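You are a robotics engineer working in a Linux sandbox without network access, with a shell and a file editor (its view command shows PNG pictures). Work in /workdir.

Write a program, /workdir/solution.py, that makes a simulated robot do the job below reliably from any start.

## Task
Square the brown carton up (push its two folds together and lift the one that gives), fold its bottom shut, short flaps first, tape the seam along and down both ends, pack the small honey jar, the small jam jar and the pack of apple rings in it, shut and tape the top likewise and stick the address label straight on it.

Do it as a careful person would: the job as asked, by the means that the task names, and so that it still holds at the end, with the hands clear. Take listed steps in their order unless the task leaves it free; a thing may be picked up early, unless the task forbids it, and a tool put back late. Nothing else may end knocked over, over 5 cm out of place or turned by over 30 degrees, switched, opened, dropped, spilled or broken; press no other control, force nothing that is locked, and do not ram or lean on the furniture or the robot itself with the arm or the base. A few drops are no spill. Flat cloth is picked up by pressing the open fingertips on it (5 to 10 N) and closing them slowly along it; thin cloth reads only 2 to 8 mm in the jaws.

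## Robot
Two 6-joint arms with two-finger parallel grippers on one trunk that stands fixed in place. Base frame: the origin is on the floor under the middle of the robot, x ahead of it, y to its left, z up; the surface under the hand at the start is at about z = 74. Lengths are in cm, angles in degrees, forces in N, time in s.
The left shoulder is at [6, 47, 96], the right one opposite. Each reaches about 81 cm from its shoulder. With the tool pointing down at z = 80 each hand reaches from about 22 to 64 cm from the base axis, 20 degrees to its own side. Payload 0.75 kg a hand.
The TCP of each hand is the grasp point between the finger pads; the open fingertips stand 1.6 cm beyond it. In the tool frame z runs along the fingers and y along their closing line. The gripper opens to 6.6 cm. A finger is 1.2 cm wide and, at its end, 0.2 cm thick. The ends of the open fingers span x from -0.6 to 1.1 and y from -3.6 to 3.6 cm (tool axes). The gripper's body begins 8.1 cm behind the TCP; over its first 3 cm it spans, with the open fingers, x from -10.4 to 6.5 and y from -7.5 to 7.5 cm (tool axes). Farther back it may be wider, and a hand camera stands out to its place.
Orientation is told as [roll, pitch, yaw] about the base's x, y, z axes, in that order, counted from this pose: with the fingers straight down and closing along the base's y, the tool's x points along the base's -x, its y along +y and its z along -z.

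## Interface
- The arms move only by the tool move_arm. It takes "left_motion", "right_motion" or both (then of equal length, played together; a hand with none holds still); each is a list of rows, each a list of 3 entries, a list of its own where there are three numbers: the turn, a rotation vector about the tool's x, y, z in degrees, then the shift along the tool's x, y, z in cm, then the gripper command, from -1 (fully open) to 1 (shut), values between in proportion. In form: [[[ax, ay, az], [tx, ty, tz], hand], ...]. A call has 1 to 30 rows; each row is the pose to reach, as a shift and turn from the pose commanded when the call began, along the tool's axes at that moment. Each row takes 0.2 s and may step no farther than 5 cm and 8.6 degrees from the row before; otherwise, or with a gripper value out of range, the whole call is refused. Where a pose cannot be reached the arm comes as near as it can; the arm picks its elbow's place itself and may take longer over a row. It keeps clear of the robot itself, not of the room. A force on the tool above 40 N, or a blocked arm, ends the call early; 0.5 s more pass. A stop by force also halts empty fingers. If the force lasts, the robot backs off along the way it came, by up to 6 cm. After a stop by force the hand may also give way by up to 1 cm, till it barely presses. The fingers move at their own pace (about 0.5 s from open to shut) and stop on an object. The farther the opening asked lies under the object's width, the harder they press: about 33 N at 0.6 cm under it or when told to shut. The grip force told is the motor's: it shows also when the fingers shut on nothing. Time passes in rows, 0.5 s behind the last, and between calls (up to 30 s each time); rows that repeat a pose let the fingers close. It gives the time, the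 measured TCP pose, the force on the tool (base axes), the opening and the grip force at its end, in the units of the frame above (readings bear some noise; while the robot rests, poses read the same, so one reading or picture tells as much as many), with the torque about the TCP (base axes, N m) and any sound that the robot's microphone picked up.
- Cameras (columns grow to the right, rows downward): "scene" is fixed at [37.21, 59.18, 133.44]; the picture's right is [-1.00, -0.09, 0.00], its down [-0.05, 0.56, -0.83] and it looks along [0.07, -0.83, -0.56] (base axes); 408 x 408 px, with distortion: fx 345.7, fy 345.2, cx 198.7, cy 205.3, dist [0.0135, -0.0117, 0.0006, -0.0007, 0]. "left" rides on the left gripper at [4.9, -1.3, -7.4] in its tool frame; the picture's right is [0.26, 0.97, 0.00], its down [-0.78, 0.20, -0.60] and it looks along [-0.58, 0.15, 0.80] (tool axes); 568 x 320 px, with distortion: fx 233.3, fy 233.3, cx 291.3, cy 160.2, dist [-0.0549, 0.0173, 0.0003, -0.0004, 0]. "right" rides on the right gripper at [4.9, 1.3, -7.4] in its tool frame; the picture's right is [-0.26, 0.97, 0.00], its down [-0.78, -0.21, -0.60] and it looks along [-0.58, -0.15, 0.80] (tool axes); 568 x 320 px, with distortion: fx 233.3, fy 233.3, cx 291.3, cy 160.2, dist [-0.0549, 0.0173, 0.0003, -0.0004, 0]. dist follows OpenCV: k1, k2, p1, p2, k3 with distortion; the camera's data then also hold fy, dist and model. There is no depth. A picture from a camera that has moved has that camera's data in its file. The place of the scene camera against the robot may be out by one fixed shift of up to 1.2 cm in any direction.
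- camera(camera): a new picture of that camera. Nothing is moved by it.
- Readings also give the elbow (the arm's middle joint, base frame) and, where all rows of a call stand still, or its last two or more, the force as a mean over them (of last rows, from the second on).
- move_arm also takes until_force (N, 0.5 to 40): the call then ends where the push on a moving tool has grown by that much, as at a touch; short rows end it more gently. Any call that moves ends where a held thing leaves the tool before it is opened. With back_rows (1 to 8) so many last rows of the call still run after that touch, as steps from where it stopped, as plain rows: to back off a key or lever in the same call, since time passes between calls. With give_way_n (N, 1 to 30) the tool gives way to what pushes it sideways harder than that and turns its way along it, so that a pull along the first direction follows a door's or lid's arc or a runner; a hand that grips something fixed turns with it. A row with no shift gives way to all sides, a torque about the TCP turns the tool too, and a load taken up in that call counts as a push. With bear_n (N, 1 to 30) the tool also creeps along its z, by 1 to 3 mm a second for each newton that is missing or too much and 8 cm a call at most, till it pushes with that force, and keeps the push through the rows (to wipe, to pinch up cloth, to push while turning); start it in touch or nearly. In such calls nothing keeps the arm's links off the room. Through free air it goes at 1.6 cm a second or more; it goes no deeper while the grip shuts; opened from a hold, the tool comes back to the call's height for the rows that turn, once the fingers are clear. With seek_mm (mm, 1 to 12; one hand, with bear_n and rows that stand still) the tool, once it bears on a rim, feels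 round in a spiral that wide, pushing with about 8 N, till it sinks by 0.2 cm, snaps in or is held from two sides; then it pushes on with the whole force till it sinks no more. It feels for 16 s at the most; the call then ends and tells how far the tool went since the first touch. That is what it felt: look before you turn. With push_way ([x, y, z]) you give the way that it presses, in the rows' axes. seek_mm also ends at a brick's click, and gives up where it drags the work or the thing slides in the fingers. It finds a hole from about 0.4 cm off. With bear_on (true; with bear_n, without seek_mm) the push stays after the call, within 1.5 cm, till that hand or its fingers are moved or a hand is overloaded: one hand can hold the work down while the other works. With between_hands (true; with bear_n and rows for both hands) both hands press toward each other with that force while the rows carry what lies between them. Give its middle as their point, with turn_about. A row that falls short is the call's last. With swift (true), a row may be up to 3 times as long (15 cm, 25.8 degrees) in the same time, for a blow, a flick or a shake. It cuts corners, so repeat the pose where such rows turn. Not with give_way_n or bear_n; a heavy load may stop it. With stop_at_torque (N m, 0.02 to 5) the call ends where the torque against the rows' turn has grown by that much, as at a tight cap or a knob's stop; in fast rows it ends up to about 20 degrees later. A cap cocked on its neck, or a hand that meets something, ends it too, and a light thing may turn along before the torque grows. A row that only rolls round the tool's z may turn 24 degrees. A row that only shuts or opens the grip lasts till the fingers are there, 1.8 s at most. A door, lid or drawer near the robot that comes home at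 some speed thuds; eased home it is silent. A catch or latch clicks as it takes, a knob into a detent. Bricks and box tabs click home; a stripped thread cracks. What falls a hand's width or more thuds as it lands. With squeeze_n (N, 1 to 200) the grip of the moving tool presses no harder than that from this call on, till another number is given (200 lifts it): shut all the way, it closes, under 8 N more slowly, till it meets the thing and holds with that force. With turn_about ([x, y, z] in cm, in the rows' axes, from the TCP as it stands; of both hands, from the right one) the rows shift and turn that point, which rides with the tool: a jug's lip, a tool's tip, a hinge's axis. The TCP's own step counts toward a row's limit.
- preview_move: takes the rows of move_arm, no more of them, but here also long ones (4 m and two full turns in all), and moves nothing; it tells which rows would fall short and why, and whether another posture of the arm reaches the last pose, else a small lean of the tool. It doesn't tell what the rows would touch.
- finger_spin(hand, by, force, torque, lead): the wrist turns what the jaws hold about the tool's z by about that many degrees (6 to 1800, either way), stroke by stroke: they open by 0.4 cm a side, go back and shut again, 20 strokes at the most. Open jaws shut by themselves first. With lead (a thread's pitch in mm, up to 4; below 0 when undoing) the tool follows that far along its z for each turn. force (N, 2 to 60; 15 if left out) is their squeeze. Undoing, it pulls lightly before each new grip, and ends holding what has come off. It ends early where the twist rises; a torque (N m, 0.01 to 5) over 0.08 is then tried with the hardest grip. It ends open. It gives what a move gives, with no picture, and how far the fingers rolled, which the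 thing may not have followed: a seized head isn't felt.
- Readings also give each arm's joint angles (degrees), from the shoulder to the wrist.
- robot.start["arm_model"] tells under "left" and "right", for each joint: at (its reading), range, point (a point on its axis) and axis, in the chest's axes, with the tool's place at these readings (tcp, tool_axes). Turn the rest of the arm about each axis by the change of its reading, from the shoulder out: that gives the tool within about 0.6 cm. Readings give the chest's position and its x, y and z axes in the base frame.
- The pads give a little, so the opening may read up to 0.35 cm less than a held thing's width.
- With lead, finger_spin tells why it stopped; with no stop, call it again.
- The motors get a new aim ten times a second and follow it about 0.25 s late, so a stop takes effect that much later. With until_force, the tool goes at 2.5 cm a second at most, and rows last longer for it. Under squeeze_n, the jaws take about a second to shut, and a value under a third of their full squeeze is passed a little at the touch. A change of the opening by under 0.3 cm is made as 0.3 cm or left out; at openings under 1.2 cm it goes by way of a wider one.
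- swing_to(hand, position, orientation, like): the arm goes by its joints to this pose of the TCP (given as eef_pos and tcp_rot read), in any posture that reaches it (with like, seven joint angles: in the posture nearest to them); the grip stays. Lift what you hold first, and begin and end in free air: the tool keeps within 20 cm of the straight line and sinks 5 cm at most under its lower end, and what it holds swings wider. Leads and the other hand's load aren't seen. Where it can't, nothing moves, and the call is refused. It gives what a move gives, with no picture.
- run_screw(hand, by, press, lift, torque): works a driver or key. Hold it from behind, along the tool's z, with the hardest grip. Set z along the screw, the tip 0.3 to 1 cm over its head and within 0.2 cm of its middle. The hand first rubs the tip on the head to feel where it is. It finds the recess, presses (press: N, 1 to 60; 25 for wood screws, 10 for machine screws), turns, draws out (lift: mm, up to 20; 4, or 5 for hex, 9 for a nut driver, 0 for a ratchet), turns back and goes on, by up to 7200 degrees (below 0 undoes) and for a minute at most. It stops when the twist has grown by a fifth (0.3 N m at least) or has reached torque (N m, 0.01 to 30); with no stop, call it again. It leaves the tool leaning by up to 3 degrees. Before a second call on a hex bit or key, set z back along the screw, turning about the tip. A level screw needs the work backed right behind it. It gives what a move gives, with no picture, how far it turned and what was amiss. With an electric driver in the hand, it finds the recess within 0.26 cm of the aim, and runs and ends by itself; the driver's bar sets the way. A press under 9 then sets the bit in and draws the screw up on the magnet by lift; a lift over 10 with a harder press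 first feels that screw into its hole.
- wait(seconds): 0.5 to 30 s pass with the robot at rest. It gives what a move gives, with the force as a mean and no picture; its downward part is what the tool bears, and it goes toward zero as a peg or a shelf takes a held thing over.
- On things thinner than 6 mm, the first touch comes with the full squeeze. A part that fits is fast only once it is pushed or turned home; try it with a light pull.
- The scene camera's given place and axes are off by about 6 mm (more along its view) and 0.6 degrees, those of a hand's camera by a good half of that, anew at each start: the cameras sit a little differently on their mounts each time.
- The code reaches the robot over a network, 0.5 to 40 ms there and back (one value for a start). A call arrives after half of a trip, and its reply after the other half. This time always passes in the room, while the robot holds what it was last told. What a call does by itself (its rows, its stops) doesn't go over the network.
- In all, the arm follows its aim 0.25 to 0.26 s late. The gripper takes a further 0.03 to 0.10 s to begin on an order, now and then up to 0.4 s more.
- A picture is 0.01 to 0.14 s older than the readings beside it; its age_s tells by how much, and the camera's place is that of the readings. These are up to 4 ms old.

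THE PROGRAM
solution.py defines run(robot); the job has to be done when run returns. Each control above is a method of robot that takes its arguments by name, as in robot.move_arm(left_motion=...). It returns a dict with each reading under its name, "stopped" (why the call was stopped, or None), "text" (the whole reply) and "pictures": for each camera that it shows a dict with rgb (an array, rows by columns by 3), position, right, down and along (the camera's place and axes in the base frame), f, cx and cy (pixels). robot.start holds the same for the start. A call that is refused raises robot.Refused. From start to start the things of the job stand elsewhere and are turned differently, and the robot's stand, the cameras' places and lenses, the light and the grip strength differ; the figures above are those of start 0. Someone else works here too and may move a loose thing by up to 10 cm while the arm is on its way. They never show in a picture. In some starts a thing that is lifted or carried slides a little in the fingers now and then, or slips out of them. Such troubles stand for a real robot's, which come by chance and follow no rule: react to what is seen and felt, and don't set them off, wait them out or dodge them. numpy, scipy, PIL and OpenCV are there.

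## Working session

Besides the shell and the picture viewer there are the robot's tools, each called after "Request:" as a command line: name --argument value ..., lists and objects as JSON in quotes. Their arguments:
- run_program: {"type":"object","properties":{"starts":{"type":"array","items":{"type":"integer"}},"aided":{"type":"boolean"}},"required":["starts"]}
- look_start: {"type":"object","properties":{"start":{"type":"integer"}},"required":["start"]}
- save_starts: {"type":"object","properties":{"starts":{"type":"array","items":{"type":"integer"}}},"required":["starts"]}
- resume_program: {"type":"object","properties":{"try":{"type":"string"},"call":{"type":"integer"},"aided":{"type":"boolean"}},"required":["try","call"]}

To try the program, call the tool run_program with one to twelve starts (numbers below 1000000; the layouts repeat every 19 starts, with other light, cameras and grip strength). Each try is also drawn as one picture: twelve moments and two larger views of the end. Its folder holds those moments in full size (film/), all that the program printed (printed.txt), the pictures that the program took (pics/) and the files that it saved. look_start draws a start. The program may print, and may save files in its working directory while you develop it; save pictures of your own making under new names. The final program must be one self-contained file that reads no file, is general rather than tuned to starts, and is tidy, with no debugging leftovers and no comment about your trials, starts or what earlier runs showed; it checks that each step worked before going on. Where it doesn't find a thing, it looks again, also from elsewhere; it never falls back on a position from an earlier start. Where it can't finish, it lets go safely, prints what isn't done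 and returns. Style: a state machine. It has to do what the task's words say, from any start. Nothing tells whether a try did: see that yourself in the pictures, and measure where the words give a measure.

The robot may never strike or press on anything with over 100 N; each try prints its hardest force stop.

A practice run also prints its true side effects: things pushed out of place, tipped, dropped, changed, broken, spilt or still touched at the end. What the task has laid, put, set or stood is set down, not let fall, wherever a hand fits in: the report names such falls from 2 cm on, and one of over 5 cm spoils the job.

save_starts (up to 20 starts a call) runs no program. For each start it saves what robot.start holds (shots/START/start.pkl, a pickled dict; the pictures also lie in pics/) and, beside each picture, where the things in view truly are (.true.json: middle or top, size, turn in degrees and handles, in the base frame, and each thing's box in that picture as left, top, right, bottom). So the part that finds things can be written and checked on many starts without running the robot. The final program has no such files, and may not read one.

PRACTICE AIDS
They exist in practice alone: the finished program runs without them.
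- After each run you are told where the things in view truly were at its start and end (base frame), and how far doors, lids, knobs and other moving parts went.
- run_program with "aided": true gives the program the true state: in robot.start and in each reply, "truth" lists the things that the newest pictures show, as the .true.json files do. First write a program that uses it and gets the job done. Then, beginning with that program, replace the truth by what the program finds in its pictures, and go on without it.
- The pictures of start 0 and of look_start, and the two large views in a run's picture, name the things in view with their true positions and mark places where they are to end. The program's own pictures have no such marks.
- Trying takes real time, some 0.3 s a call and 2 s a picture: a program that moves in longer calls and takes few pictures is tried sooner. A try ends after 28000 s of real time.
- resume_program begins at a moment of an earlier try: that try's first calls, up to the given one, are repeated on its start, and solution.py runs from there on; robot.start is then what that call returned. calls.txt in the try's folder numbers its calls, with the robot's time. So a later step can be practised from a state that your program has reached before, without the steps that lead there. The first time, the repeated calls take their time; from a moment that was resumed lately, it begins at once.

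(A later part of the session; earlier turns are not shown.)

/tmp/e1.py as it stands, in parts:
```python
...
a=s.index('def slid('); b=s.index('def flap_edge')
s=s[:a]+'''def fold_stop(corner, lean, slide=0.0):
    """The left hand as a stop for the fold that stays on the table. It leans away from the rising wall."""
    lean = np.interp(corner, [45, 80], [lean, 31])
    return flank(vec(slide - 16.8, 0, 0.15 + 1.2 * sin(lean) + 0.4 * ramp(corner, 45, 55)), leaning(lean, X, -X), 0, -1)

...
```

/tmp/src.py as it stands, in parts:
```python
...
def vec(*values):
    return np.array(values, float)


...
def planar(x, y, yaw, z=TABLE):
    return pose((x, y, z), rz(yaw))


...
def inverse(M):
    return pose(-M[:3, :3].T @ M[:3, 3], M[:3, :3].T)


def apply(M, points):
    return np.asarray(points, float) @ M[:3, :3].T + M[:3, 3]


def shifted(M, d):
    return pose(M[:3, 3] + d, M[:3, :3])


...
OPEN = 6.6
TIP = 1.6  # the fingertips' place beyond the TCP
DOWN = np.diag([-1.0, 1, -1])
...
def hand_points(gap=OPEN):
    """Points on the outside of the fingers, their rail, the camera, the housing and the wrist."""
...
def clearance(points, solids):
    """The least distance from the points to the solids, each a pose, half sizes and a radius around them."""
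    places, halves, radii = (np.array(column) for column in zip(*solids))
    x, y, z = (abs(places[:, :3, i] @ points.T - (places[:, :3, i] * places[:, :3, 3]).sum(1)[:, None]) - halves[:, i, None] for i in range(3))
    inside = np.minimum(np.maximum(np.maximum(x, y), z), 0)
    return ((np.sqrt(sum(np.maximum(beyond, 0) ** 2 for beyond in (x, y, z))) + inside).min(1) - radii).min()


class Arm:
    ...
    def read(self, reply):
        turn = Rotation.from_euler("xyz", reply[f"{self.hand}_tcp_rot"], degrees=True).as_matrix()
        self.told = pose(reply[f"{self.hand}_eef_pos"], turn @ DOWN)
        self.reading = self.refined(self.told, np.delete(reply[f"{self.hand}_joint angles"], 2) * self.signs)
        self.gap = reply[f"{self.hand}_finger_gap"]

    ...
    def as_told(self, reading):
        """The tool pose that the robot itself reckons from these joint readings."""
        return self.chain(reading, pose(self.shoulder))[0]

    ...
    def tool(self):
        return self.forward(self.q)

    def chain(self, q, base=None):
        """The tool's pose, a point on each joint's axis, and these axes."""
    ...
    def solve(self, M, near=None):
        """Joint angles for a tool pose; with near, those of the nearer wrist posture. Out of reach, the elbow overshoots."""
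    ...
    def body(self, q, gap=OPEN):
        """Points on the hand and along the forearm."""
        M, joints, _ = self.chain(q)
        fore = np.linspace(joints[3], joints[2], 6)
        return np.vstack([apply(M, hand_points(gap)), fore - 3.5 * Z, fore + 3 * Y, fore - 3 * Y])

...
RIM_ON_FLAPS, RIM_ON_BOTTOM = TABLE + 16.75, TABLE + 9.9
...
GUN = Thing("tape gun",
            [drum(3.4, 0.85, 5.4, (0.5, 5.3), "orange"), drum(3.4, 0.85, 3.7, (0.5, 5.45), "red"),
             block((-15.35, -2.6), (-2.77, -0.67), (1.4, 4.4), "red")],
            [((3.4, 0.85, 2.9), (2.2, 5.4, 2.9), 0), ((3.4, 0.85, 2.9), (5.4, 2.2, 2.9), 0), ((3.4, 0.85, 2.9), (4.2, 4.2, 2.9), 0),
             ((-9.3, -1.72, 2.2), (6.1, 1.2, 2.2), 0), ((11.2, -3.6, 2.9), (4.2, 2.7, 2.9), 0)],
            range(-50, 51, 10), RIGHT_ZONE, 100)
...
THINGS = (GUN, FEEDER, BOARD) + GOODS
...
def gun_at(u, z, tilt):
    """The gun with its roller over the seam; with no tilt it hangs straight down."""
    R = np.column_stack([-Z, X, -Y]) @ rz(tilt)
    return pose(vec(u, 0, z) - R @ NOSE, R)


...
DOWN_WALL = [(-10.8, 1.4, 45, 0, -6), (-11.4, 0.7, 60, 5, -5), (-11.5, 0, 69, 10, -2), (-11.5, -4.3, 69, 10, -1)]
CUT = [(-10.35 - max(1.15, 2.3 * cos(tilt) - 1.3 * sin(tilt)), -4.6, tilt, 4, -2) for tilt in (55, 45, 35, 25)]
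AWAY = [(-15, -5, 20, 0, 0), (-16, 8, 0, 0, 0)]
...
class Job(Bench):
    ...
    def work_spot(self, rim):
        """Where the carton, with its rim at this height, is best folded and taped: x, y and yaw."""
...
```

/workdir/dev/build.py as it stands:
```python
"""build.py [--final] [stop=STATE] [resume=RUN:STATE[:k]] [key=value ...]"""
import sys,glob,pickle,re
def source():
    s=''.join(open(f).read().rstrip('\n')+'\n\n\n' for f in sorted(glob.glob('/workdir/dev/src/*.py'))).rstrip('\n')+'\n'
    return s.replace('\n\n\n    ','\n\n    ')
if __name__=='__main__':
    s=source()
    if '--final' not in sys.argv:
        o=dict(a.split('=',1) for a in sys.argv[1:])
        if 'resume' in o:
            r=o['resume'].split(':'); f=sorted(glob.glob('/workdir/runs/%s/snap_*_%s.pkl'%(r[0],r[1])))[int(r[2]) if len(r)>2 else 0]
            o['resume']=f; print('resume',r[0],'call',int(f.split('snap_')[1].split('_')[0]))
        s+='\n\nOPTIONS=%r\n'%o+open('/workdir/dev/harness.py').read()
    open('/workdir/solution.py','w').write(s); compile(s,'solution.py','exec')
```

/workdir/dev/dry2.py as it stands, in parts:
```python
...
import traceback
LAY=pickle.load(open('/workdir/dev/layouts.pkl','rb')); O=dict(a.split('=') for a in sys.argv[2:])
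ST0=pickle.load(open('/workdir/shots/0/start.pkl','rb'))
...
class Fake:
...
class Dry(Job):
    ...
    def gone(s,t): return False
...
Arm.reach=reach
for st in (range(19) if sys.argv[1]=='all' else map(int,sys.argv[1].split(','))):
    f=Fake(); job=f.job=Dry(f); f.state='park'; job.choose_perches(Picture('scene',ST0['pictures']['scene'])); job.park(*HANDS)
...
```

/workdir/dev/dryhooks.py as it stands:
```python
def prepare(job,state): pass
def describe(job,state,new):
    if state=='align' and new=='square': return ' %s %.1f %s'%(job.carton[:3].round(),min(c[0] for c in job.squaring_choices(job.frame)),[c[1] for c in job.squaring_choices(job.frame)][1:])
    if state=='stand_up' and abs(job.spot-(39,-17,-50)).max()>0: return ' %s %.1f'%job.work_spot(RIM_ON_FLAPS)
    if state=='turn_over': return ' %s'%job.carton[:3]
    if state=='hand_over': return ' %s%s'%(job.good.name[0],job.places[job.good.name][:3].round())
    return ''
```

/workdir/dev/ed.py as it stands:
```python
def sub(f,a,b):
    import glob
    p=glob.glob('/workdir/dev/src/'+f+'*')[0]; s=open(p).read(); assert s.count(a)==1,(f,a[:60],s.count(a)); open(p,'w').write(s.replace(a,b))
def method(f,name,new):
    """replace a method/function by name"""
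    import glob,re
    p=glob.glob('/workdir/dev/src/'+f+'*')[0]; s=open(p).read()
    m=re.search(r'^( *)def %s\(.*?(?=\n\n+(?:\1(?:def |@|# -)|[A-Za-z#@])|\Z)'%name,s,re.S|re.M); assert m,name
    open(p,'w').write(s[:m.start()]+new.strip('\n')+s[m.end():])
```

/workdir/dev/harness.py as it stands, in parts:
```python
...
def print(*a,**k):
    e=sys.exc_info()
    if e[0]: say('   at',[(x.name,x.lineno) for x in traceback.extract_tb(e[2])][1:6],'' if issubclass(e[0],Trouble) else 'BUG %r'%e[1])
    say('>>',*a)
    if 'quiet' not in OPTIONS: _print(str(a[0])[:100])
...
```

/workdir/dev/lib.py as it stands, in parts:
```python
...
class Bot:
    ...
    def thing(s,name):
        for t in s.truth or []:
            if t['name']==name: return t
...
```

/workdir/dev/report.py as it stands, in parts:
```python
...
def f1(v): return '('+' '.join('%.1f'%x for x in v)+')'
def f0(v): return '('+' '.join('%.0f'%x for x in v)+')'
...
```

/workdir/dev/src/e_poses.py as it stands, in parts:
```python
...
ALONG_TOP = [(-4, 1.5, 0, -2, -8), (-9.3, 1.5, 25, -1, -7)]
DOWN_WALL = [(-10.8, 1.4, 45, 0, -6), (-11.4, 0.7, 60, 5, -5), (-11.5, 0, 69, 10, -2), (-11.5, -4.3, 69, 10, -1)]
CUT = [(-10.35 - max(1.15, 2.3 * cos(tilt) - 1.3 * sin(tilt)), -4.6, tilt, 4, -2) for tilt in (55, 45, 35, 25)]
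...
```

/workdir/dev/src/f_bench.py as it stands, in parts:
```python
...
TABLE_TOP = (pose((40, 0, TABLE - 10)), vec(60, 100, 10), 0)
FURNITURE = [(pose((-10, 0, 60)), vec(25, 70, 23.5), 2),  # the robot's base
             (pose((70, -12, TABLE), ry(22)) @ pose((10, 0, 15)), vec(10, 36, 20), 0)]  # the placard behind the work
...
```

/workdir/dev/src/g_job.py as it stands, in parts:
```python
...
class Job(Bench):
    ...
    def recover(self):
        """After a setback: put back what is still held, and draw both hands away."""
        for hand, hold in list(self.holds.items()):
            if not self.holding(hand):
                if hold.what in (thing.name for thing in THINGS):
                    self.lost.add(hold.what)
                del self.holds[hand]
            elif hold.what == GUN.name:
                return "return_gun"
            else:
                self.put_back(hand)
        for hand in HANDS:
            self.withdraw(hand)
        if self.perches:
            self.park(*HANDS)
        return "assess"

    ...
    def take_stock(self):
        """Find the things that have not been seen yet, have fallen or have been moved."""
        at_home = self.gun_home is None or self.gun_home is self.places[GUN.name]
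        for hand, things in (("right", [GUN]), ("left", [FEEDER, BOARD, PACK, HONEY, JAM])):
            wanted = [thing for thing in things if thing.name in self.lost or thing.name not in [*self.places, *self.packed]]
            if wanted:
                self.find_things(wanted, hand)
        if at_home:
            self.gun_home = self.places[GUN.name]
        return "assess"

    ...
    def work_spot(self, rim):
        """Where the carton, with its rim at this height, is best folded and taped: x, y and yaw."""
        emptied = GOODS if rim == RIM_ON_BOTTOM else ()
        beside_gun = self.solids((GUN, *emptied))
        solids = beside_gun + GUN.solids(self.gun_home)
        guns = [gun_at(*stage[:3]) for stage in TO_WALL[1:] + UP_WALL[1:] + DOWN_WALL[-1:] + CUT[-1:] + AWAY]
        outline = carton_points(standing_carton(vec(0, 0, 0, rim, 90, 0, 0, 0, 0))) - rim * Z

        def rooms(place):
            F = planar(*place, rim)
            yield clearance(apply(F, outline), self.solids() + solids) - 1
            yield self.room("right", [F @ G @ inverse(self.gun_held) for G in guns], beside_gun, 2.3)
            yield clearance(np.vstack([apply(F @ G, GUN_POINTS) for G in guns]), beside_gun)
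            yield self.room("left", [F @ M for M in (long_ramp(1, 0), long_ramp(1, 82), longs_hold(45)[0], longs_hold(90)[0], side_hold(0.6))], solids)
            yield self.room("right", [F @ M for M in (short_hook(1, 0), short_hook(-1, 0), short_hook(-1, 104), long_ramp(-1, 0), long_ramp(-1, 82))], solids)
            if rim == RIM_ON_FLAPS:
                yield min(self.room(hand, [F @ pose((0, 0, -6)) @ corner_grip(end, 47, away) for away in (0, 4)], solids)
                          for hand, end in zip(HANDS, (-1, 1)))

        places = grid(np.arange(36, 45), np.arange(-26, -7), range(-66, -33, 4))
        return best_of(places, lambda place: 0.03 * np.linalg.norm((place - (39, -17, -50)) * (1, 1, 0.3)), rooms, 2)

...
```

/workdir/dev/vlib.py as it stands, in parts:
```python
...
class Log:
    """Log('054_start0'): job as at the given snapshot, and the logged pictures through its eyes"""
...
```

```bash
cd /workdir; cat > /tmp/e6.py <<'EOF'
exec(open('/workdir/dev/ed.py').read())
sub('g','at_home = self.gun_home is None or self.gun_home is self.places[GUN.name]','at_home = self.gun_home is None or np.array_equal(self.gun_home, self.places[GUN.name])')
sub('g','''                if hold.what in (thing.name for thing in THINGS):
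                    self.lost.add(hold.what)
''','''                if hold.what in self.places:
                    self.places[hold.what] = np.r_[self.arms[hand].tool[:2, 3], self.places[hold.what][2:]]
                    self.lost.add(hold.what)
''')
EOF
python3 /tmp/e6.py; cat runs/065_start18/full.txt | grep '!!' | cut -c1-170; cat > /tmp/g.py <<'EOF'
exec(open('/workdir/dev/vlib.py').read())
lg=Log('065_start18'); job=lg.job; a=job.arms['right']
for e in lg.log:
    if e['state']=='tape' and e['n']>500 and e['kind']!='pic':
        a.read(e['last']); B=a.body(a.q,2.3); P=[(FURNITURE[0][0],FURNITURE[0][1],0)]; c=[clearance(p[None],P) for p in B]; i=np.argmin(c)
        print(e['n'],e['who'][-1],round(min(c),1),len(B)-i,f1(B[i]),f0(a.q),f1(a.chain(a.q)[1][3]),f1(apply(a.tool,Z*TIP)-apply(e['goal']['right'],Z*TIP)))
EOF
python3 /tmp/g.py
```

```text
582 step:1243 33.0 13 (27.0 -51.0 114.2) (-12 33 68 51 84 -46) (55.8 -56.9 111.8) (-0.0 -0.2 -0.3)
584 step:1243 32.9 13 (27.1 -51.1 114.1) (-12 34 68 51 84 -46) (55.9 -57.0 111.7) (0.0 -0.2 -0.4)
586 step:1243 27.1 13 (33.5 -54.1 103.3) (-15 58 57 63 94 -46) (59.8 -61.2 94.3) (-0.0 -0.2 -0.4)
587 step:1243 27.8 13 (33.2 -53.5 104.5) (-14 55 64 64 91 -49) (58.6 -59.8 93.4) (-0.3 0.2 -1.1)
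588 step:1243 27.2 13 (33.6 -53.8 103.3) (-14 58 59 68 97 -41) (59.6 -60.5 93.3) (-0.4 0.5 -0.6)
589 step:1243 28.2 13 (32.9 -53.3 105.3) (-14 54 62 66 96 -42) (59.1 -59.6 95.8) (-0.5 0.8 -0.8)
590 step:1243 35.8 89 (44.5 -39.6 103.8) (-1 16 90 46 68 -46) (49.0 -47.5 114.7) (-0.3 0.3 -0.8)
591 step:1243 30.7 89 (35.6 -29.3 106.2) (22 -2 105 25 48 -26) (37.7 -34.2 119.3) (-0.5 0.1 -0.7)
592 step:1243 30.6 89 (35.6 -29.3 106.2) (22 -2 105 25 48 -26) (37.6 -34.2 119.3) (-0.6 0.1 -0.7)
593 step:1243 30.6 89 (35.5 -29.3 106.2) (22 -2 105 25 48 -26) (37.6 -34.2 119.3) (-0.6 0.1 -0.7)
594 step:1243 30.6 89 (35.5 -29.3 106.1) (22 -2 105 25 48 -26) (37.6 -34.2 119.3) (-0.7 0.1 -0.7)
595 step:1243 25.5 89 (26.0 -17.3 106.5) (56 -3 104 -23 49 25) (24.9 -18.7 120.5) (-0.2 -0.1 -0.1)
596 step:1243 22.2 89 (20.4 -10.6 105.0) (74 8 94 -42 64 40) (17.0 -9.0 118.7) (-0.3 -0.0 -0.5)
597 step:1243 8.9 101 (12.4 4.4 92.4) (91 41 68 -62 93 42) (5.1 5.8 104.6) (0.0 -0.4 -1.2)
598 step:1243 0.6 101 (11.6 5.2 84.1) (93 55 62 -67 97 42) (3.1 8.0 95.1) (0.0 -0.4 -0.5)
599 step:1243 15.5 89 (18.6 -8.3 98.6) (78 15 97 -48 61 51) (14.8 -6.3 112.1) (-0.1 -0.1 -0.5)
600 step:1243 15.9 89 (18.9 -8.6 98.9) (77 14 98 -47 60 51) (15.3 -6.9 112.5) (-0.1 -0.1 -0.5)
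601 step:1243 30.3 55 (30.9 -6.9 109.2) (62 -1 89 -15 60 26) (22.6 -15.5 127.2) (-0.1 0.1 -0.3)
602 step:1243 30.5 55 (31.0 -6.9 109.4) (62 -1 89 -14 60 26) (22.7 -15.6 127.4) (-0.0 0.1 -0.1)
603 step:1243 30.6 55 (31.0 -6.9 109.6) (62 -1 89 -14 60 26) (22.7 -15.7 127.5) (-0.0 0.0 -0.0)
604 step:1243 30.6 55 (31.0 -6.9 109.6) (62 -1 89 -14 60 26) (22.7 -15.7 127.5) (-0.0 0.0 0.0)
605 step:1243 38.3 13 (14.6 -45.7 121.8) (7 5 77 20 69 -35) (44.1 -42.1 129.5) (-0.2 -0.1 -0.1)
```

```bash
cd /workdir; cat > /tmp/al.py <<'EOF'
import sys; sys.argv=['x','']+sys.argv[1:]
src=open('/workdir/dev/dry2.py').read(); exec(src[:src.index('for st in (range')].replace("O=dict(a.split('=') for a in sys.argv[2:])","O={}"))
for st in map(int,sys.argv[2].split(',')):
    f=Fake(); job=f.job=Dry(f); job.places={k:np.array(v) for k,v in LAY[st]['places'].items()}; job.gun_home=job.places[GUN.name]
    sp,r=job.work_spot(RIM_ON_BOTTOM); F=planar(*sp,RIM_ON_BOTTOM); a=job.arms['right']; print(st,sp,r)
    if st==0:
      for stg in DOWN_WALL+CUT+AWAY:
        M=F@gun_at(*stg[:3])@inverse(job.gun_held); q=a.solve(M); B=a.body(q,2.3); c=[clearance(p[None],FURNITURE[:1]) for p in B]; i=np.argmin(c); print(stg[:3],i,B[i],round(min(c),1),round(min(c[:117]),1),q)
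EOF
python3 /tmp/al.py 0,2,9,16; sed -n 1773p /tmp/src.py; cat dev/x_probe.py | head -40
```

```text
0 [ 39. -17. -50.] -0.8233878440094315
(-10.8, 1.4, 45) 34 [13.72  2.67 99.99] 14.5 14.5 [ 87.24  27.75  75.11 -54.88  84.61  41.79]
(-11.4, 0.7, 60) 34 [11.34  5.51 93.48] 8.0 8.0 [ 92.31  43.51  62.27 -63.04  95.24  38.23]
(-11.5, 0, 69) 34 [10.57  6.43 88.98] 3.5 3.5 [ 94.18  53.54  54.12 -68.15 100.48  34.73]
(-11.5, -4.3, 69) 34 [10.57  6.43 84.68] -0.8 -0.8 [ 94.18  57.57  54.82 -67.41  98.7   39.17]
(-11.5, -4.6, 55) 34 [11.83  4.93 90.21] 4.7 4.7 [ 91.08  42.5   69.85 -60.25  88.33  46.43]
(-11.5, -4.6, 45) 34 [13.27  3.21 93.99] 8.5 8.5 [ 87.79  32.4   79.18 -55.73  80.07  49.33]
(-11.5, -4.6, 35) 34 [15.11  1.02 97.33] 11.8 11.8 [ 83.39  23.06  87.61 -51.04  71.04  50.42]
(np.float64(-11.885104169921386), -4.6, 25) 46 [18.14 -7.72 99.66] 14.5 14.5 [ 78.07  15.11  94.58 -45.34  61.68  49.41]
(-15, -5, 20) 46 [17.3  -6.71 99.94] 14.6 14.6 [ 78.18  14.9   93.83 -41.93  59.33  50.1 ]
(-16, 8, 0) 80 [ 30.2   -6.15 109.83] 28.4 28.4 [ 63.61   0.06  86.41 -15.12  61.7   27.  ]
2 [ 39. -17. -50.] -0.8233878440094315
9 [ 39. -17. -50.] -0.8233878440094315
16 [ 44. -16. -50.] -0.6922926437277306
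        self.roll(ALONG_TOP)
def experiment(job,px):
    arm=job.arms['right']; rig=job.rig
    def pv(poses,tag):
        rows=[[to_rotvec(D[:3,:3]).tolist(),D[:3,3].tolist(),-1.0] for D in (inverse(arm.command)@M for M in poses)]
        try: t=px.r.preview_move(right_motion=rows)['text']
        except px.Refused as e: t='REF '+str(e)
        say(tag,'::',t.replace('\n',' | ')[:700])
    def sw(q):
        q=vec(*q)
        try: rig.swing('right',q); say('swing ok',q,'->',arm.q); return True
        except Trouble as e: say('swing NO',q,e); return False
    q0=arm.q.copy(); q1=vec(6,7,131,110,90,53)
    pv([arm.as_told(q-arm.offset) for q in np.linspace(q0,q1,12)[1:]],'to refused pose')
    if not sw(q1):
        for s in (.25,.5,.75,1): sw(q0+(q1-q0)*s)
    # elbow fold
    for q in ([6,7,131,110,80,53],[10,5,150,120,80,90]): sw(q)
    a=arm.q.copy(); pv([arm.as_told(np.r_[a[:2],e,a[3:]]-arm.offset) for e in range(152,179,2)],'elbow 152..178 q2=5')
    for q in ([24,1,160,170,77,92],[24,20,160,170,95,87]): sw(q)
    a=arm.q.copy(); pv([arm.as_told(np.r_[a[:2],e,a[3:]]-arm.offset) for e in range(161,179,1)],'elbow 161..178 q2=20')
    M=arm.told; say('wrist',arm.chain(arm.q)[1][3]); pv([shifted(M,-d*Z) for d in np.arange(.5,12,.5)],'down')
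    for q in ([10,5,140,100,80,90],[0,5,110,50,90,70],[19,11,87,5,104,65],[53,15,95,-42,98,56],[88,33,104,-88,92,46]): sw(q)
    M=arm.told; say('wrist',arm.chain(arm.q)[1][3],arm.chain(arm.reading,pose(arm.shoulder))[1][3]); pv([shifted(M,-d*Z) for d in np.arange(4,14,.5)],'down from 4 by .5')
    for dx in (4,8,12): pv([shifted(M,dx*X)]+[shifted(M,dx*X-d*Z) for d in np.arange(4.5,16,.5)],'dx %d down from 4 by .5'%dx)
    for dy in (-10,-20): pv([shifted(M,dy*Y)]+[shifted(M,dy*Y-d*Z) for d in np.arange(4.5,16,.5)],'dy %d down from 4 by .5'%dy)
```

```bash
cd /workdir; cut -c1-420 runs/067_start7/full.txt | tail -22
```

```text
swing ok [  1.4   8.2 122.2  95.1  93.   43.2] -> [  1.2  10.  122.   94.4  93.1  42.9]
swing ok [  6.   7. 131. 110.  90.  53.] -> [  5.8   8.8 130.8 109.4  90.2  52.7]
swing ok [  6.   7. 131. 110.  80.  53.] -> [  6.    8.7 130.9 109.7  80.4  52.9]
swing ok [ 10.   5. 150. 120.  80.  90.] -> [  9.8   6.5 149.7 119.4  79.9  89.5]
elbow 152..178 q2=5 :: right hand would fall short: row 13, 14 (row 13: the arm would meet the robot's body; short by 0.9 cm and 2.0 degrees; no clear posture reaches the last pose from here; it does with the tool turned by [-14.0, 6.0, 1.0] degrees about the base axes)
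swing ok [ 24.   1. 160. 170.  77.  92.] -> [ 23.6   2.3 159.9 169.5  77.   91.9]
swing ok [ 24.  20. 160. 170.  95.  87.] -> [ 24.1  19.9 159.8 170.3  94.6  87. ]
elbow 161..178 q2=20 :: right hand would fall short: row 13, 14, 15, 16, 17, 18 (row 13: the arm would meet the robot's body; short by 0.9 cm and 2.0 degrees; no clear posture reaches the last pose from here; it does with the tool turned by [-7.0, 8.0, -10.0] degrees about the base axes)
wrist [ 20.8 -40.5  92.1]
down :: every row is in reach
swing ok [ 10.   5. 140. 100.  80.  90.] -> [ 10.2   6.5 140.5  99.9  79.9  90. ]
swing ok [  0.   5. 110.  50.  90.  70.] -> [  0.1   6.5 110.7  50.1  89.8  70.3]
swing ok [ 19.  11.  87.   5. 104.  65.] -> [ 18.7  11.2  87.8   5.5 103.7  65.2]
swing ok [ 53.  15.  95. -42.  98.  56.] -> [ 52.7  15.3  94.8 -41.2  98.2  56. ]
swing ok [ 88.  33. 104. -88.  92.  46.] -> [ 87.9  33.4 103.7 -87.3  92.3  46.1]
wrist [ 7.8 -5.1 95.7] [ 7.9 -5.  96. ]
down from 4 by .5 :: right hand would fall short: row 4, 5, 6, 7, 8, 9, 10, 11, 12, 13, 14, 15, 16, 17, 18, 19, 20 (row 4: the arm would meet the robot's body; short by 0.5 cm and 0.0 degrees; no clear posture reaches the last pose from here)
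dx 4 down from 4 by .5 :: right hand would fall short: row 10, 11, 12, 13, 14, 15, 16, 17, 18, 19, 20, 21, 22, 23, 24 (row 10: the arm would meet the robot's body; short by 0.3 cm and 0.0 degrees; no clear posture reaches the last pose from here; it does with the tool turned by [3.0, 21.0, -21.0] degrees about the base axes)
dx 8 down from 4 by .5 :: right hand would fall short: row 12, 13, 14, 15, 16, 17, 18, 19, 20, 21, 22, 23, 24 (row 12: the arm would meet the robot's body; short by 0.4 cm and 0.0 degrees; no clear posture reaches the last pose from here; it does with the tool turned by [3.0, 21.0, -21.0] degrees about the base axes)
dx 12 down from 4 by .5 :: right hand would fall short: row 18, 19, 20, 21, 22, 23, 24 (row 18: the arm would meet the robot's body; short by 0.7 cm and 0.0 degrees; no clear posture reaches the last pose from here; it does with the tool turned by [0.0, 0.0, -15.0] degrees about the base axes)
dy -10 down from 4 by .5 :: right hand would fall short: row 4, 5, 6, 7, 8, 9, 10, 11, 12, 13, 14, 15, 16, 17, 18, 19, 20, 21, 22, 23, 24 (row 4: the arm would meet the robot's body; short by 0.4 cm and 0.0 degrees; no clear posture reaches the last pose from here)
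dy -20 down from 4 by .5 :: right hand would fall short: row 4, 5, 6, 7, 8, 9, 10, 11, 12, 13, 14, 15, 16, 17, 18, 19, 20, 21, 22, 23, 24 (row 4: the arm would meet the robot's body; short by 0.5 cm and 0.0 degrees; no clear posture reaches the last pose from here)
```

```bash
cd /workdir; cat > /tmp/g.py <<'EOF'
exec(open('/workdir/dev/vlib.py').read())
lg=Log('066_start7'); job=lg.job; a=job.arms['right']
M=a.as_told(vec(88,33,104,-88,92,46)-a.offset); P=[(FURNITURE[0][0],FURNITURE[0][1],0)]
for d,down in ((0*X,5),(4*X,8.2),(8*X,9.1),(12*X,11.8),(-10*Y,5.1),(-20*Y,5)):
    N=shifted(M,d-down*Z); B=apply(N,hand_points(2.2)); c=np.array([clearance(p[None],P) for p in B]); i=np.argsort(c)[:4]
    print(d,down,[(int(k),f1(B[k]),round(c[k],1)) for k in i],'wrist',f1(apply(N,-19.97*Z)),f1(N[:3,2]),f1(N[:3,1]))
lg=Log('065_start18'); a=lg.job.arms['right']
for e in lg.log:
    if e['n']==598: a.read(e['last']); N=a.told; B=apply(N,hand_points(2.2)); c=np.array([clearance(p[None],P) for p in B]); i=np.argsort(c)[:4]; print([(int(k),f1(B[k]),round(c[k],1)) for k in i],'wrist',f1(apply(N,-19.97*Z)),f1(N[:3,2]),f1(N[:3,1]),f1(a.tool[:3,3]-N[:3,3]))
EOF
python3 /tmp/g.py; ls runs/065_start18/film; grep -n "59[6-9]" runs/065_start18/calls.txt
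```

```text
[0. 0. 0.] 5 [(35, '(16.4 -8.6 83.7)', np.float64(1.4)), (33, '(17.0 -4.0 83.7)', np.float64(2.0)), (31, '(16.4 -8.6 85.5)', np.float64(2.5)), (29, '(17.0 -4.0 85.6)', np.float64(2.9))] wrist (7.8 -5.1 91.2) (1.0 -0.1 -0.0) (-0.0 0.0 -1.0)
[4. 0. 0.] 8.2 [(59, '(11.3 -8.6 85.0)', np.float64(1.5)), (56, '(12.2 -1.6 85.0)', np.float64(1.5)), (58, '(15.3 -9.1 85.0)', np.float64(1.5)), (55, '(16.2 -2.2 85.0)', np.float64(1.9))] wrist (11.8 -5.1 88.0) (1.0 -0.1 -0.0) (-0.0 0.0 -1.0)
[8. 0. 0.] 9.1 [(59, '(15.3 -8.6 84.1)', np.float64(0.7)), (56, '(16.2 -1.6 84.1)', np.float64(1.4)), (58, '(19.3 -9.1 84.1)', np.float64(4.3)), (55, '(20.2 -2.2 84.1)', np.float64(5.2))] wrist (15.8 -5.1 87.1) (1.0 -0.1 -0.0) (-0.0 0.0 -1.0)
[12.  0.  0.] 11.8 [(59, '(19.3 -8.6 81.4)', np.float64(4.3)), (56, '(20.2 -1.6 81.4)', np.float64(5.2)), (53, '(19.3 -8.6 87.4)', np.float64(5.8)), (50, '(20.3 -1.6 87.4)', np.float64(6.5))] wrist (19.8 -5.1 84.4) (1.0 -0.1 -0.0) (-0.0 0.0 -1.0)
[ -0. -10.  -0.] 5.1 [(35, '(16.4 -18.6 83.6)', np.float64(1.4)), (33, '(17.0 -14.0 83.6)', np.float64(2.0)), (31, '(16.4 -18.6 85.4)', np.float64(2.4)), (29, '(17.0 -14.0 85.5)', np.float64(2.8))] wrist (7.8 -15.1 91.1) (1.0 -0.1 -0.0) (-0.0 0.0 -1.0)
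[ -0. -20.  -0.] 5 [(35, '(16.4 -28.6 83.7)', np.float64(1.4)), (33, '(17.0 -24.0 83.7)', np.float64(2.0)), (31, '(16.4 -28.6 85.5)', np.float64(2.5)), (29, '(17.0 -24.0 85.6)', np.float64(2.9))] wrist (7.8 -25.1 91.2) (1.0 -0.1 -0.0) (-0.0 0.0 -1.0)
[(34, '(11.8 4.9 83.9)', np.float64(0.4)), (32, '(13.2 9.2 84.8)', np.float64(1.3)), (35, '(9.2 5.5 84.9)', np.float64(1.4)), (30, '(12.3 4.4 85.7)', np.float64(2.2))] wrist (3.6 7.7 95.2) (0.9 -0.2 -0.3) (-0.3 0.3 -0.9) (-0.3 0.4 0.5)
00_0s.png
01_73s.png
02_265s.png
03_413s.png
04_565s.png
05_756s.png
06_876s.png
07_1010s.png
08_1048s.png
09_1067s.png
10_1094s.png
11_1117s.png
376:376 597.0 s wait
377:377 597.0 s camera
378:378 598.0 s wait
379:379 598.0 s camera
380:380 599.8 s swing_to
596:596 955.8 s move_arm
597:597 962.4 s move_arm
598:598 966.3 s move_arm
599:599 972.9 s move_arm
```

```bash
cd /workdir; cat > /tmp/e7.py <<'EOF'
exec(open('/workdir/dev/ed.py').read())
sub('e','(-11.5, -4.3, 69, 10, -1)]','(-11.5, -2, 69, 10, -1), (-11.5, -4.3, 64, 10, -1)]')
sub('f','vec(25, 70, 23.5), 2),','vec(25, 70, 23.5), 1.6),')
sub('g','DOWN_WALL[-1:] + CUT[-1:]','DOWN_WALL[-2:] + CUT[-1:]')
EOF
python3 /tmp/e7.py; python3 /tmp/al.py 1,2,4,9,16; python3 dev/dry2.py 0,16 | cut -c1-300
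python3 dev/build.py quiet=1 minutes=60
```

```text
1 [ 39. -17. -50.] 1.7119227068842746
2 [ 39. -17. -50.] 1.7119227068842746
4 [ 38. -17. -50.] 1.7119227068842746
9 [ 39. -17. -50.] 1.7119227068842746
16 [ 37. -20. -46.] 1.7119227068842746
0 align [ 51. -18. -72.] 1.9 [20, 4] | turn_over [  39.  -17. -130.] | hand_over h[36.  1.  0.] | hand_over j[34.  1.  0.] | hand_over p[ 30.  -0. -90.] n=359
16 align [ 44. -24. -42.] 0.5 [20, 4] | square [rooml -0.3@1573, easr -7.3@1546] | stand_up [ 38. -20. -46.] 2.0 | turn_over [  41.  -22. -135.] | hand_over h[43. -0.  0.] | hand_over p[ 34.   1. -90.] n=349
```

Request:
run_program --starts '[19,20,21,22,23,6,28,29,30,32,35,17]' --aided true

```text
start 19: the program ran to its end; ended at 1123 s after 710 calls; force stops 0; side effects: none; picture: runs/069_start19/film.png
truly, at the start (base frame, cm): brown carton middle [49.7, -12.4, 74.2], turned -120.0 degrees; small honey jar middle [46.4, 12.6, 78.2], turned -84.0 degrees; brown carton inside top [46.1, -10.3, 81.3], turned -120.0 degrees; small jam jar middle [39.1, 11.8, 78.2], turned -84.0 degrees; pack of apple rings middle [31.8, 11.1, 78.3], turned -84.0 degrees; address label middle [58.0, 11.1, 81.5], turned -87.0 degrees; brown carton back bottom flap middle [35.5, -20.3, 75.1], turned to 0.0 degrees (shut 90.0, open 0.0); brown carton front bottom flap middle [42.5, -8.2, 74.2], turned to 0.0 degrees (shut 90.0, open 0.0); brown carton left bottom flap middle [44.3, -5.8, 74.8], turned to 0.0 degrees (shut 90.0, open 0.0); brown carton back wall middle [42.8, -24.5, 75.1], turned to 178.0 degrees (shut 90.0, open 0.0); farm goods board middle [39.1, 11.8, 74.4], turned -84.0 degrees; brown carton left wall middle [51.2, -9.8, 74.8], turned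 to 2.0 degrees (shut 90.0, open 0.0); brown carton back top flap middle [50.0, -28.7, 75.1], turned to 0.0 degrees (shut 90.0, open 0.0); brown carton front top flap middle [57.0, -16.6, 74.2], turned to 0.0 degrees (shut 90.0, open 0.0); brown carton left top flap middle [58.2, -13.8, 74.8], turned to 0.0 degrees (shut 90.0, open 0.0); label feeder middle [61.5, 11.3, 77.7], turned -87.0 degrees
truly, at the end (base frame, cm): brown carton middle [45.1, -13.6, 79.0], turned -50.0 degrees; address label middle [42.0, -16.2, 84.0], turned -140.0 degrees; brown carton right top flap middle [43.8, -23.3, 83.4], turned to 89.9 degrees (shut 90.0, open 0.0); brown carton back top flap middle [36.8, -20.5, 83.8], turned to 90.2 degrees (shut 90.0, open 0.0); red tape gun middle [44.3, -47.9, 76.9], turned 5.0 degrees; brown carton right wall middle [46.1, -26.0, 79.0], turned to 89.7 degrees (shut 90.0, open 0.0); brown carton back wall middle [34.1, -22.8, 79.0], turned to 90.3 degrees (shut 90.0, open 0.0); brown carton front top flap middle [42.3, -15.9, 83.8], turned to 90.3 degrees (shut 90.0, open 0.0); brown carton left top flap middle [35.4, -13.1, 83.4], turned to 89.9 degrees (shut 90.0, open 0.0); brown carton left wall middle [33.1, -10.3, 79.0], turned to 89.7 degrees (shut 90.0, open 0.0); farm goods board middle [39.1, 11.9, 74.4], turned -84.0 degrees
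truly, parts that move: brown carton back bottom flap turns from 90 (shut) to 0 (open) degrees: 0 at the start, -1.8 to 90.3 on the way, 90.2 at the end; brown carton front bottom flap turns from 90 (shut) to 0 (open) degrees: 0 at the start, -0.5 to 90.4 on the way, 90.2 at the end; brown carton left bottom flap turns from 90 (shut) to 0 (open) degrees: 0 at the start, -0.1 to 101.4 on the way, 89.8 at the end; brown carton back wall turns from 90 (shut) to 0 (open) degrees: 178 at the start, 45 to 178 on the way, 90.3 at the end; brown carton left wall turns from 90 (shut) to 0 (open) degrees: 2 at the start, 2 to 135 on the way, 89.7 at the end; brown carton back top flap turns from 90 (shut) to 0 (open) degrees: 0 at the start, -0.2 to 90.4 on the way, 90.2 at the end; brown carton front top flap turns from 90 (shut) to 0 (open) degrees: 0 at the start, -0.6 to 90.3 on the way, 90.3 at the end; brown carton left top flap turns from 90 (shut) to 0 (open) degrees: 0 at the start, -1.5 to 100.7 on the way, 89.9 at the end

start 20: the program ran to its end; ended at 1234 s after 982 calls; force stops 2, the hardest at 48 N; side effects: parcel board was pushed out of place; picture: runs/069_start20/film.png
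truly, at the start (base frame, cm): brown carton middle [49.2, -13.9, 74.2], turned -112.0 degrees; small honey jar middle [34.6, 4.4, 78.2], turned -168.0 degrees; brown carton inside top [45.3, -12.3, 81.3], turned -112.0 degrees; small jam jar middle [33.1, 11.5, 78.2], turned -168.0 degrees; pack of apple rings middle [31.5, 18.7, 78.3], turned -168.0 degrees; address label middle [53.9, 9.0, 81.5], turned -63.0 degrees; brown carton back bottom flap middle [36.2, -23.7, 75.1], turned to 0.0 degrees (shut 90.0, open 0.0); farm goods board middle [33.1, 11.5, 74.4], turned -168.0 degrees; brown carton front bottom flap middle [41.5, -10.7, 74.2], turned to 0.0 degrees (shut 90.0, open 0.0); brown carton back wall middle [43.9, -26.8, 75.1], turned to 178.0 degrees (shut 90.0, open 0.0); brown carton left bottom flap middle [43.0, -8.1, 74.8], turned to 0.0 degrees (shut 90.0, open 0.0); brown carton left wall middle [50.4, -11.1, 74.8], turned to 2.0 degrees (shut 90.0, open 0.0); brown carton back top flap middle [51.7, -30.0, 75.1], turned to 0.0 degrees (shut 90.0, open 0.0); brown carton front top flap middle [57.0, -17.0, 74.2], turned to 0.0 degrees (shut 90.0, open 0.0); brown carton left top flap middle [57.8, -14.1, 74.8], turned to 0.0 degrees (shut 90.0, open 0.0); label feeder middle [57.0, 10.6, 77.7], turned -63.0 degrees
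truly, at the end (base frame, cm): brown carton middle [31.8, -18.8, 85.9], turned -51.0 degrees; small honey jar middle [35.0, 18.0, 77.2], turned 173.0 degrees; brown carton inside top [37.4, -14.3, 90.1], turned -51.0 degrees; small jam jar middle [28.8, 19.8, 78.2], turned -146.0 degrees; pack of apple rings middle [26.2, 24.5, 78.3], turned -151.0 degrees; address label middle [53.9, 9.0, 81.5], turned -63.0 degrees; brown carton right bottom flap middle [44.7, -23.7, 93.9], turned to 0.7 degrees (shut 90.0, open 0.0); brown carton right wall middle [44.8, -23.8, 85.9], turned to 74.6 degrees (shut 90.0, open 0.0); brown carton front bottom flap middle [31.8, -18.8, 94.3], turned to 0.2 degrees (shut 90.0, open 0.0); red tape gun middle [44.3, -46.4, 76.9], turned 2.0 degrees; brown carton back bottom flap middle [44.9, -12.9, 94.3], turned to 0.3 degrees (shut 90.0, open 0.0); brown carton right top flap middle [44.8, -23.8, 77.9], turned to -0.0 degrees (shut 90.0, open 0.0); brown carton back wall middle [44.9, -12.9, 85.9], turned to 105.4 degrees (shut 90.0, open 0.0); brown carton left bottom flap middle [32.0, -8.0, 93.9], turned to 1.3 degrees (shut 90.0, open 0.0); brown carton front top flap middle [31.9, -18.8, 77.5], turned to 0.6 degrees (shut 90.0, open 0.0); brown carton left wall middle [32.0, -7.9, 85.9], turned to 74.6 degrees (shut 90.0, open 0.0)
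truly, parts that move: brown carton back bottom flap turns from 90 (shut) to 0 (open) degrees: 0 at the start, -5.1 to 1.2 on the way, 0.3 at the end; brown carton front bottom flap turns from 90 (shut) to 0 (open) degrees: 0 at the start, 0 to 0.3 on the way, 0.2 at the end; brown carton back wall turns from 90 (shut) to 0 (open) degrees: 178 at the start, 45 to 178 on the way, 105.4 at the end; brown carton left bottom flap turns from 90 (shut) to 0 (open) degrees: 0 at the start, 0 to 9.4 on the way, 1.3 at the end; brown carton left wall turns from 90 (shut) to 0 (open) degrees: 2 at the start, 2 to 135 on the way, 74.6 at the end; brown carton back top flap turns from 90 (shut) to 0 (open) degrees: 0 at the start, 0 to 0.1 on the way, 0.1 at the end; brown carton front top flap turns from 90 (shut) to 0 (open) degrees: 0 at the start, 0 to 1.5 on the way, 0.6 at the end; brown carton left top flap turns from 90 (shut) to 0 (open) degrees: 0 at the start, 0 to 1.5 on the way, 0.6 at the end

start 21: the program ran to its end; ended at 946 s after 719 calls; force stops 1, the hardest at 44 N; side effects: none; picture: runs/069_start21/film.png
truly, at the start (base frame, cm): brown carton middle [49.8, -20.9, 74.2], turned -117.0 degrees; small honey jar middle [46.8, 2.5, 78.2], turned -99.0 degrees; brown carton inside top [46.1, -19.0, 81.3], turned -117.0 degrees; small jam jar middle [39.6, 3.7, 78.2], turned -99.0 degrees; pack of apple rings middle [32.3, 4.8, 78.3], turned -99.0 degrees; address label middle [56.6, -0.7, 81.5], turned -88.0 degrees; brown carton back wall middle [43.4, -33.4, 75.1], turned to 178.0 degrees (shut 90.0, open 0.0); brown carton back top flap middle [50.8, -37.2, 75.1], turned to 0.0 degrees (shut 90.0, open 0.0); brown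 carton back bottom flap middle [35.9, -29.5, 75.1], turned to 0.0 degrees (shut 90.0, open 0.0); brown carton right bottom flap middle [34.9, -32.4, 74.4], turned to -0.0 degrees (shut 90.0, open 0.0); farm goods board middle [39.6, 3.7, 74.4], turned -99.0 degrees; brown carton front top flap middle [57.2, -24.8, 74.2], turned to 0.0 degrees (shut 90.0, open 0.0); brown carton left wall middle [51.2, -18.3, 74.8], turned to 2.0 degrees (shut 90.0, open 0.0); brown carton front bottom flap middle [42.4, -17.1, 74.2], turned to 0.0 degrees (shut 90.0, open 0.0); brown carton left top flap middle [58.3, -21.9, 74.8], turned to 0.0 degrees (shut 90.0, open 0.0); brown carton left bottom flap middle [44.1, -14.6, 74.8], turned to 0.0 degrees (shut 90.0, open 0.0)
truly, at the end (base frame, cm): brown carton middle [43.2, -12.1, 79.0], turned -50.0 degrees; small honey jar middle [30.9, -3.4, 77.4], turned 170.0 degrees; brown carton inside top [37.7, -16.7, 74.8], turned -50.0 degrees; small jam jar middle [39.6, 3.7, 78.2], turned -99.0 degrees; pack of apple rings middle [32.3, 5.4, 78.3], turned -101.0 degrees; address label middle [56.6, -0.7, 81.5], turned -88.0 degrees; brown carton right top flap middle [44.2, -24.5, 87.0], turned to 0.0 degrees (shut 90.0, open 0.0); brown carton back top flap middle [32.2, -21.3, 87.4], turned to 0.4 degrees (shut 90.0, open 0.0); brown carton left top flap middle [31.1, -8.9, 87.0], turned to -0.7 degrees (shut 90.0, open 0.0); brown carton right wall middle [44.2, -24.5, 79.0], turned to 89.6 degrees (shut 90.0, open 0.0); farm goods board middle [39.6, 3.7, 74.4], turned -99.0 degrees; brown carton front top flap middle [43.1, -12.1, 87.4], turned to 0.7 degrees (shut 90.0, open 0.0); brown carton back wall middle [32.2, -21.4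, 79.0], turned to 90.4 degrees (shut 90.0, open 0.0); label feeder middle [60.1, -0.6, 77.7], turned -88.0 degrees; brown carton left wall middle [31.1, -8.9, 79.0], turned to 89.6 degrees (shut 90.0, open 0.0); red tape gun middle [45.3, -60.2, 76.9], turned 22.0 degrees
truly, parts that move: brown carton back wall turns from 90 (shut) to 0 (open) degrees: 178 at the start, 45 to 178 on the way, 90.4 at the end; brown carton back top flap turns from 90 (shut) to 0 (open) degrees: 0 at the start, -0.9 to 3.2 on the way, 0.4 at the end; brown carton back bottom flap turns from 90 (shut) to 0 (open) degrees: 0 at the start, -2 to 90.4 on the way, 90.2 at the end; brown carton right bottom flap turns from 90 (shut) to 0 (open) degrees: -0 at the start, -1.4 to 105 on the way, 89.8 at the end; brown carton front top flap turns from 90 (shut) to 0 (open) degrees: 0 at the start, -1.3 to 1.7 on the way, 0.7 at the end; brown carton left wall turns from 90 (shut) to 0 (open) degrees: 2 at the start, 2 to 135 on the way, 89.6 at the end; brown carton front bottom flap turns from 90 (shut) to 0 (open) degrees: 0 at the start, 0 to 90.4 on the way, 90.1 at the end; brown carton left top flap turns from 90 (shut) to 0 (open) degrees: 0 at the start, -0.8 to 0 on the way, -0.7 at the end

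start 22: the program ran to its end; ended at 1125 s after 721 calls; force stops 0; side effects: none; picture: runs/069_start22/film.png
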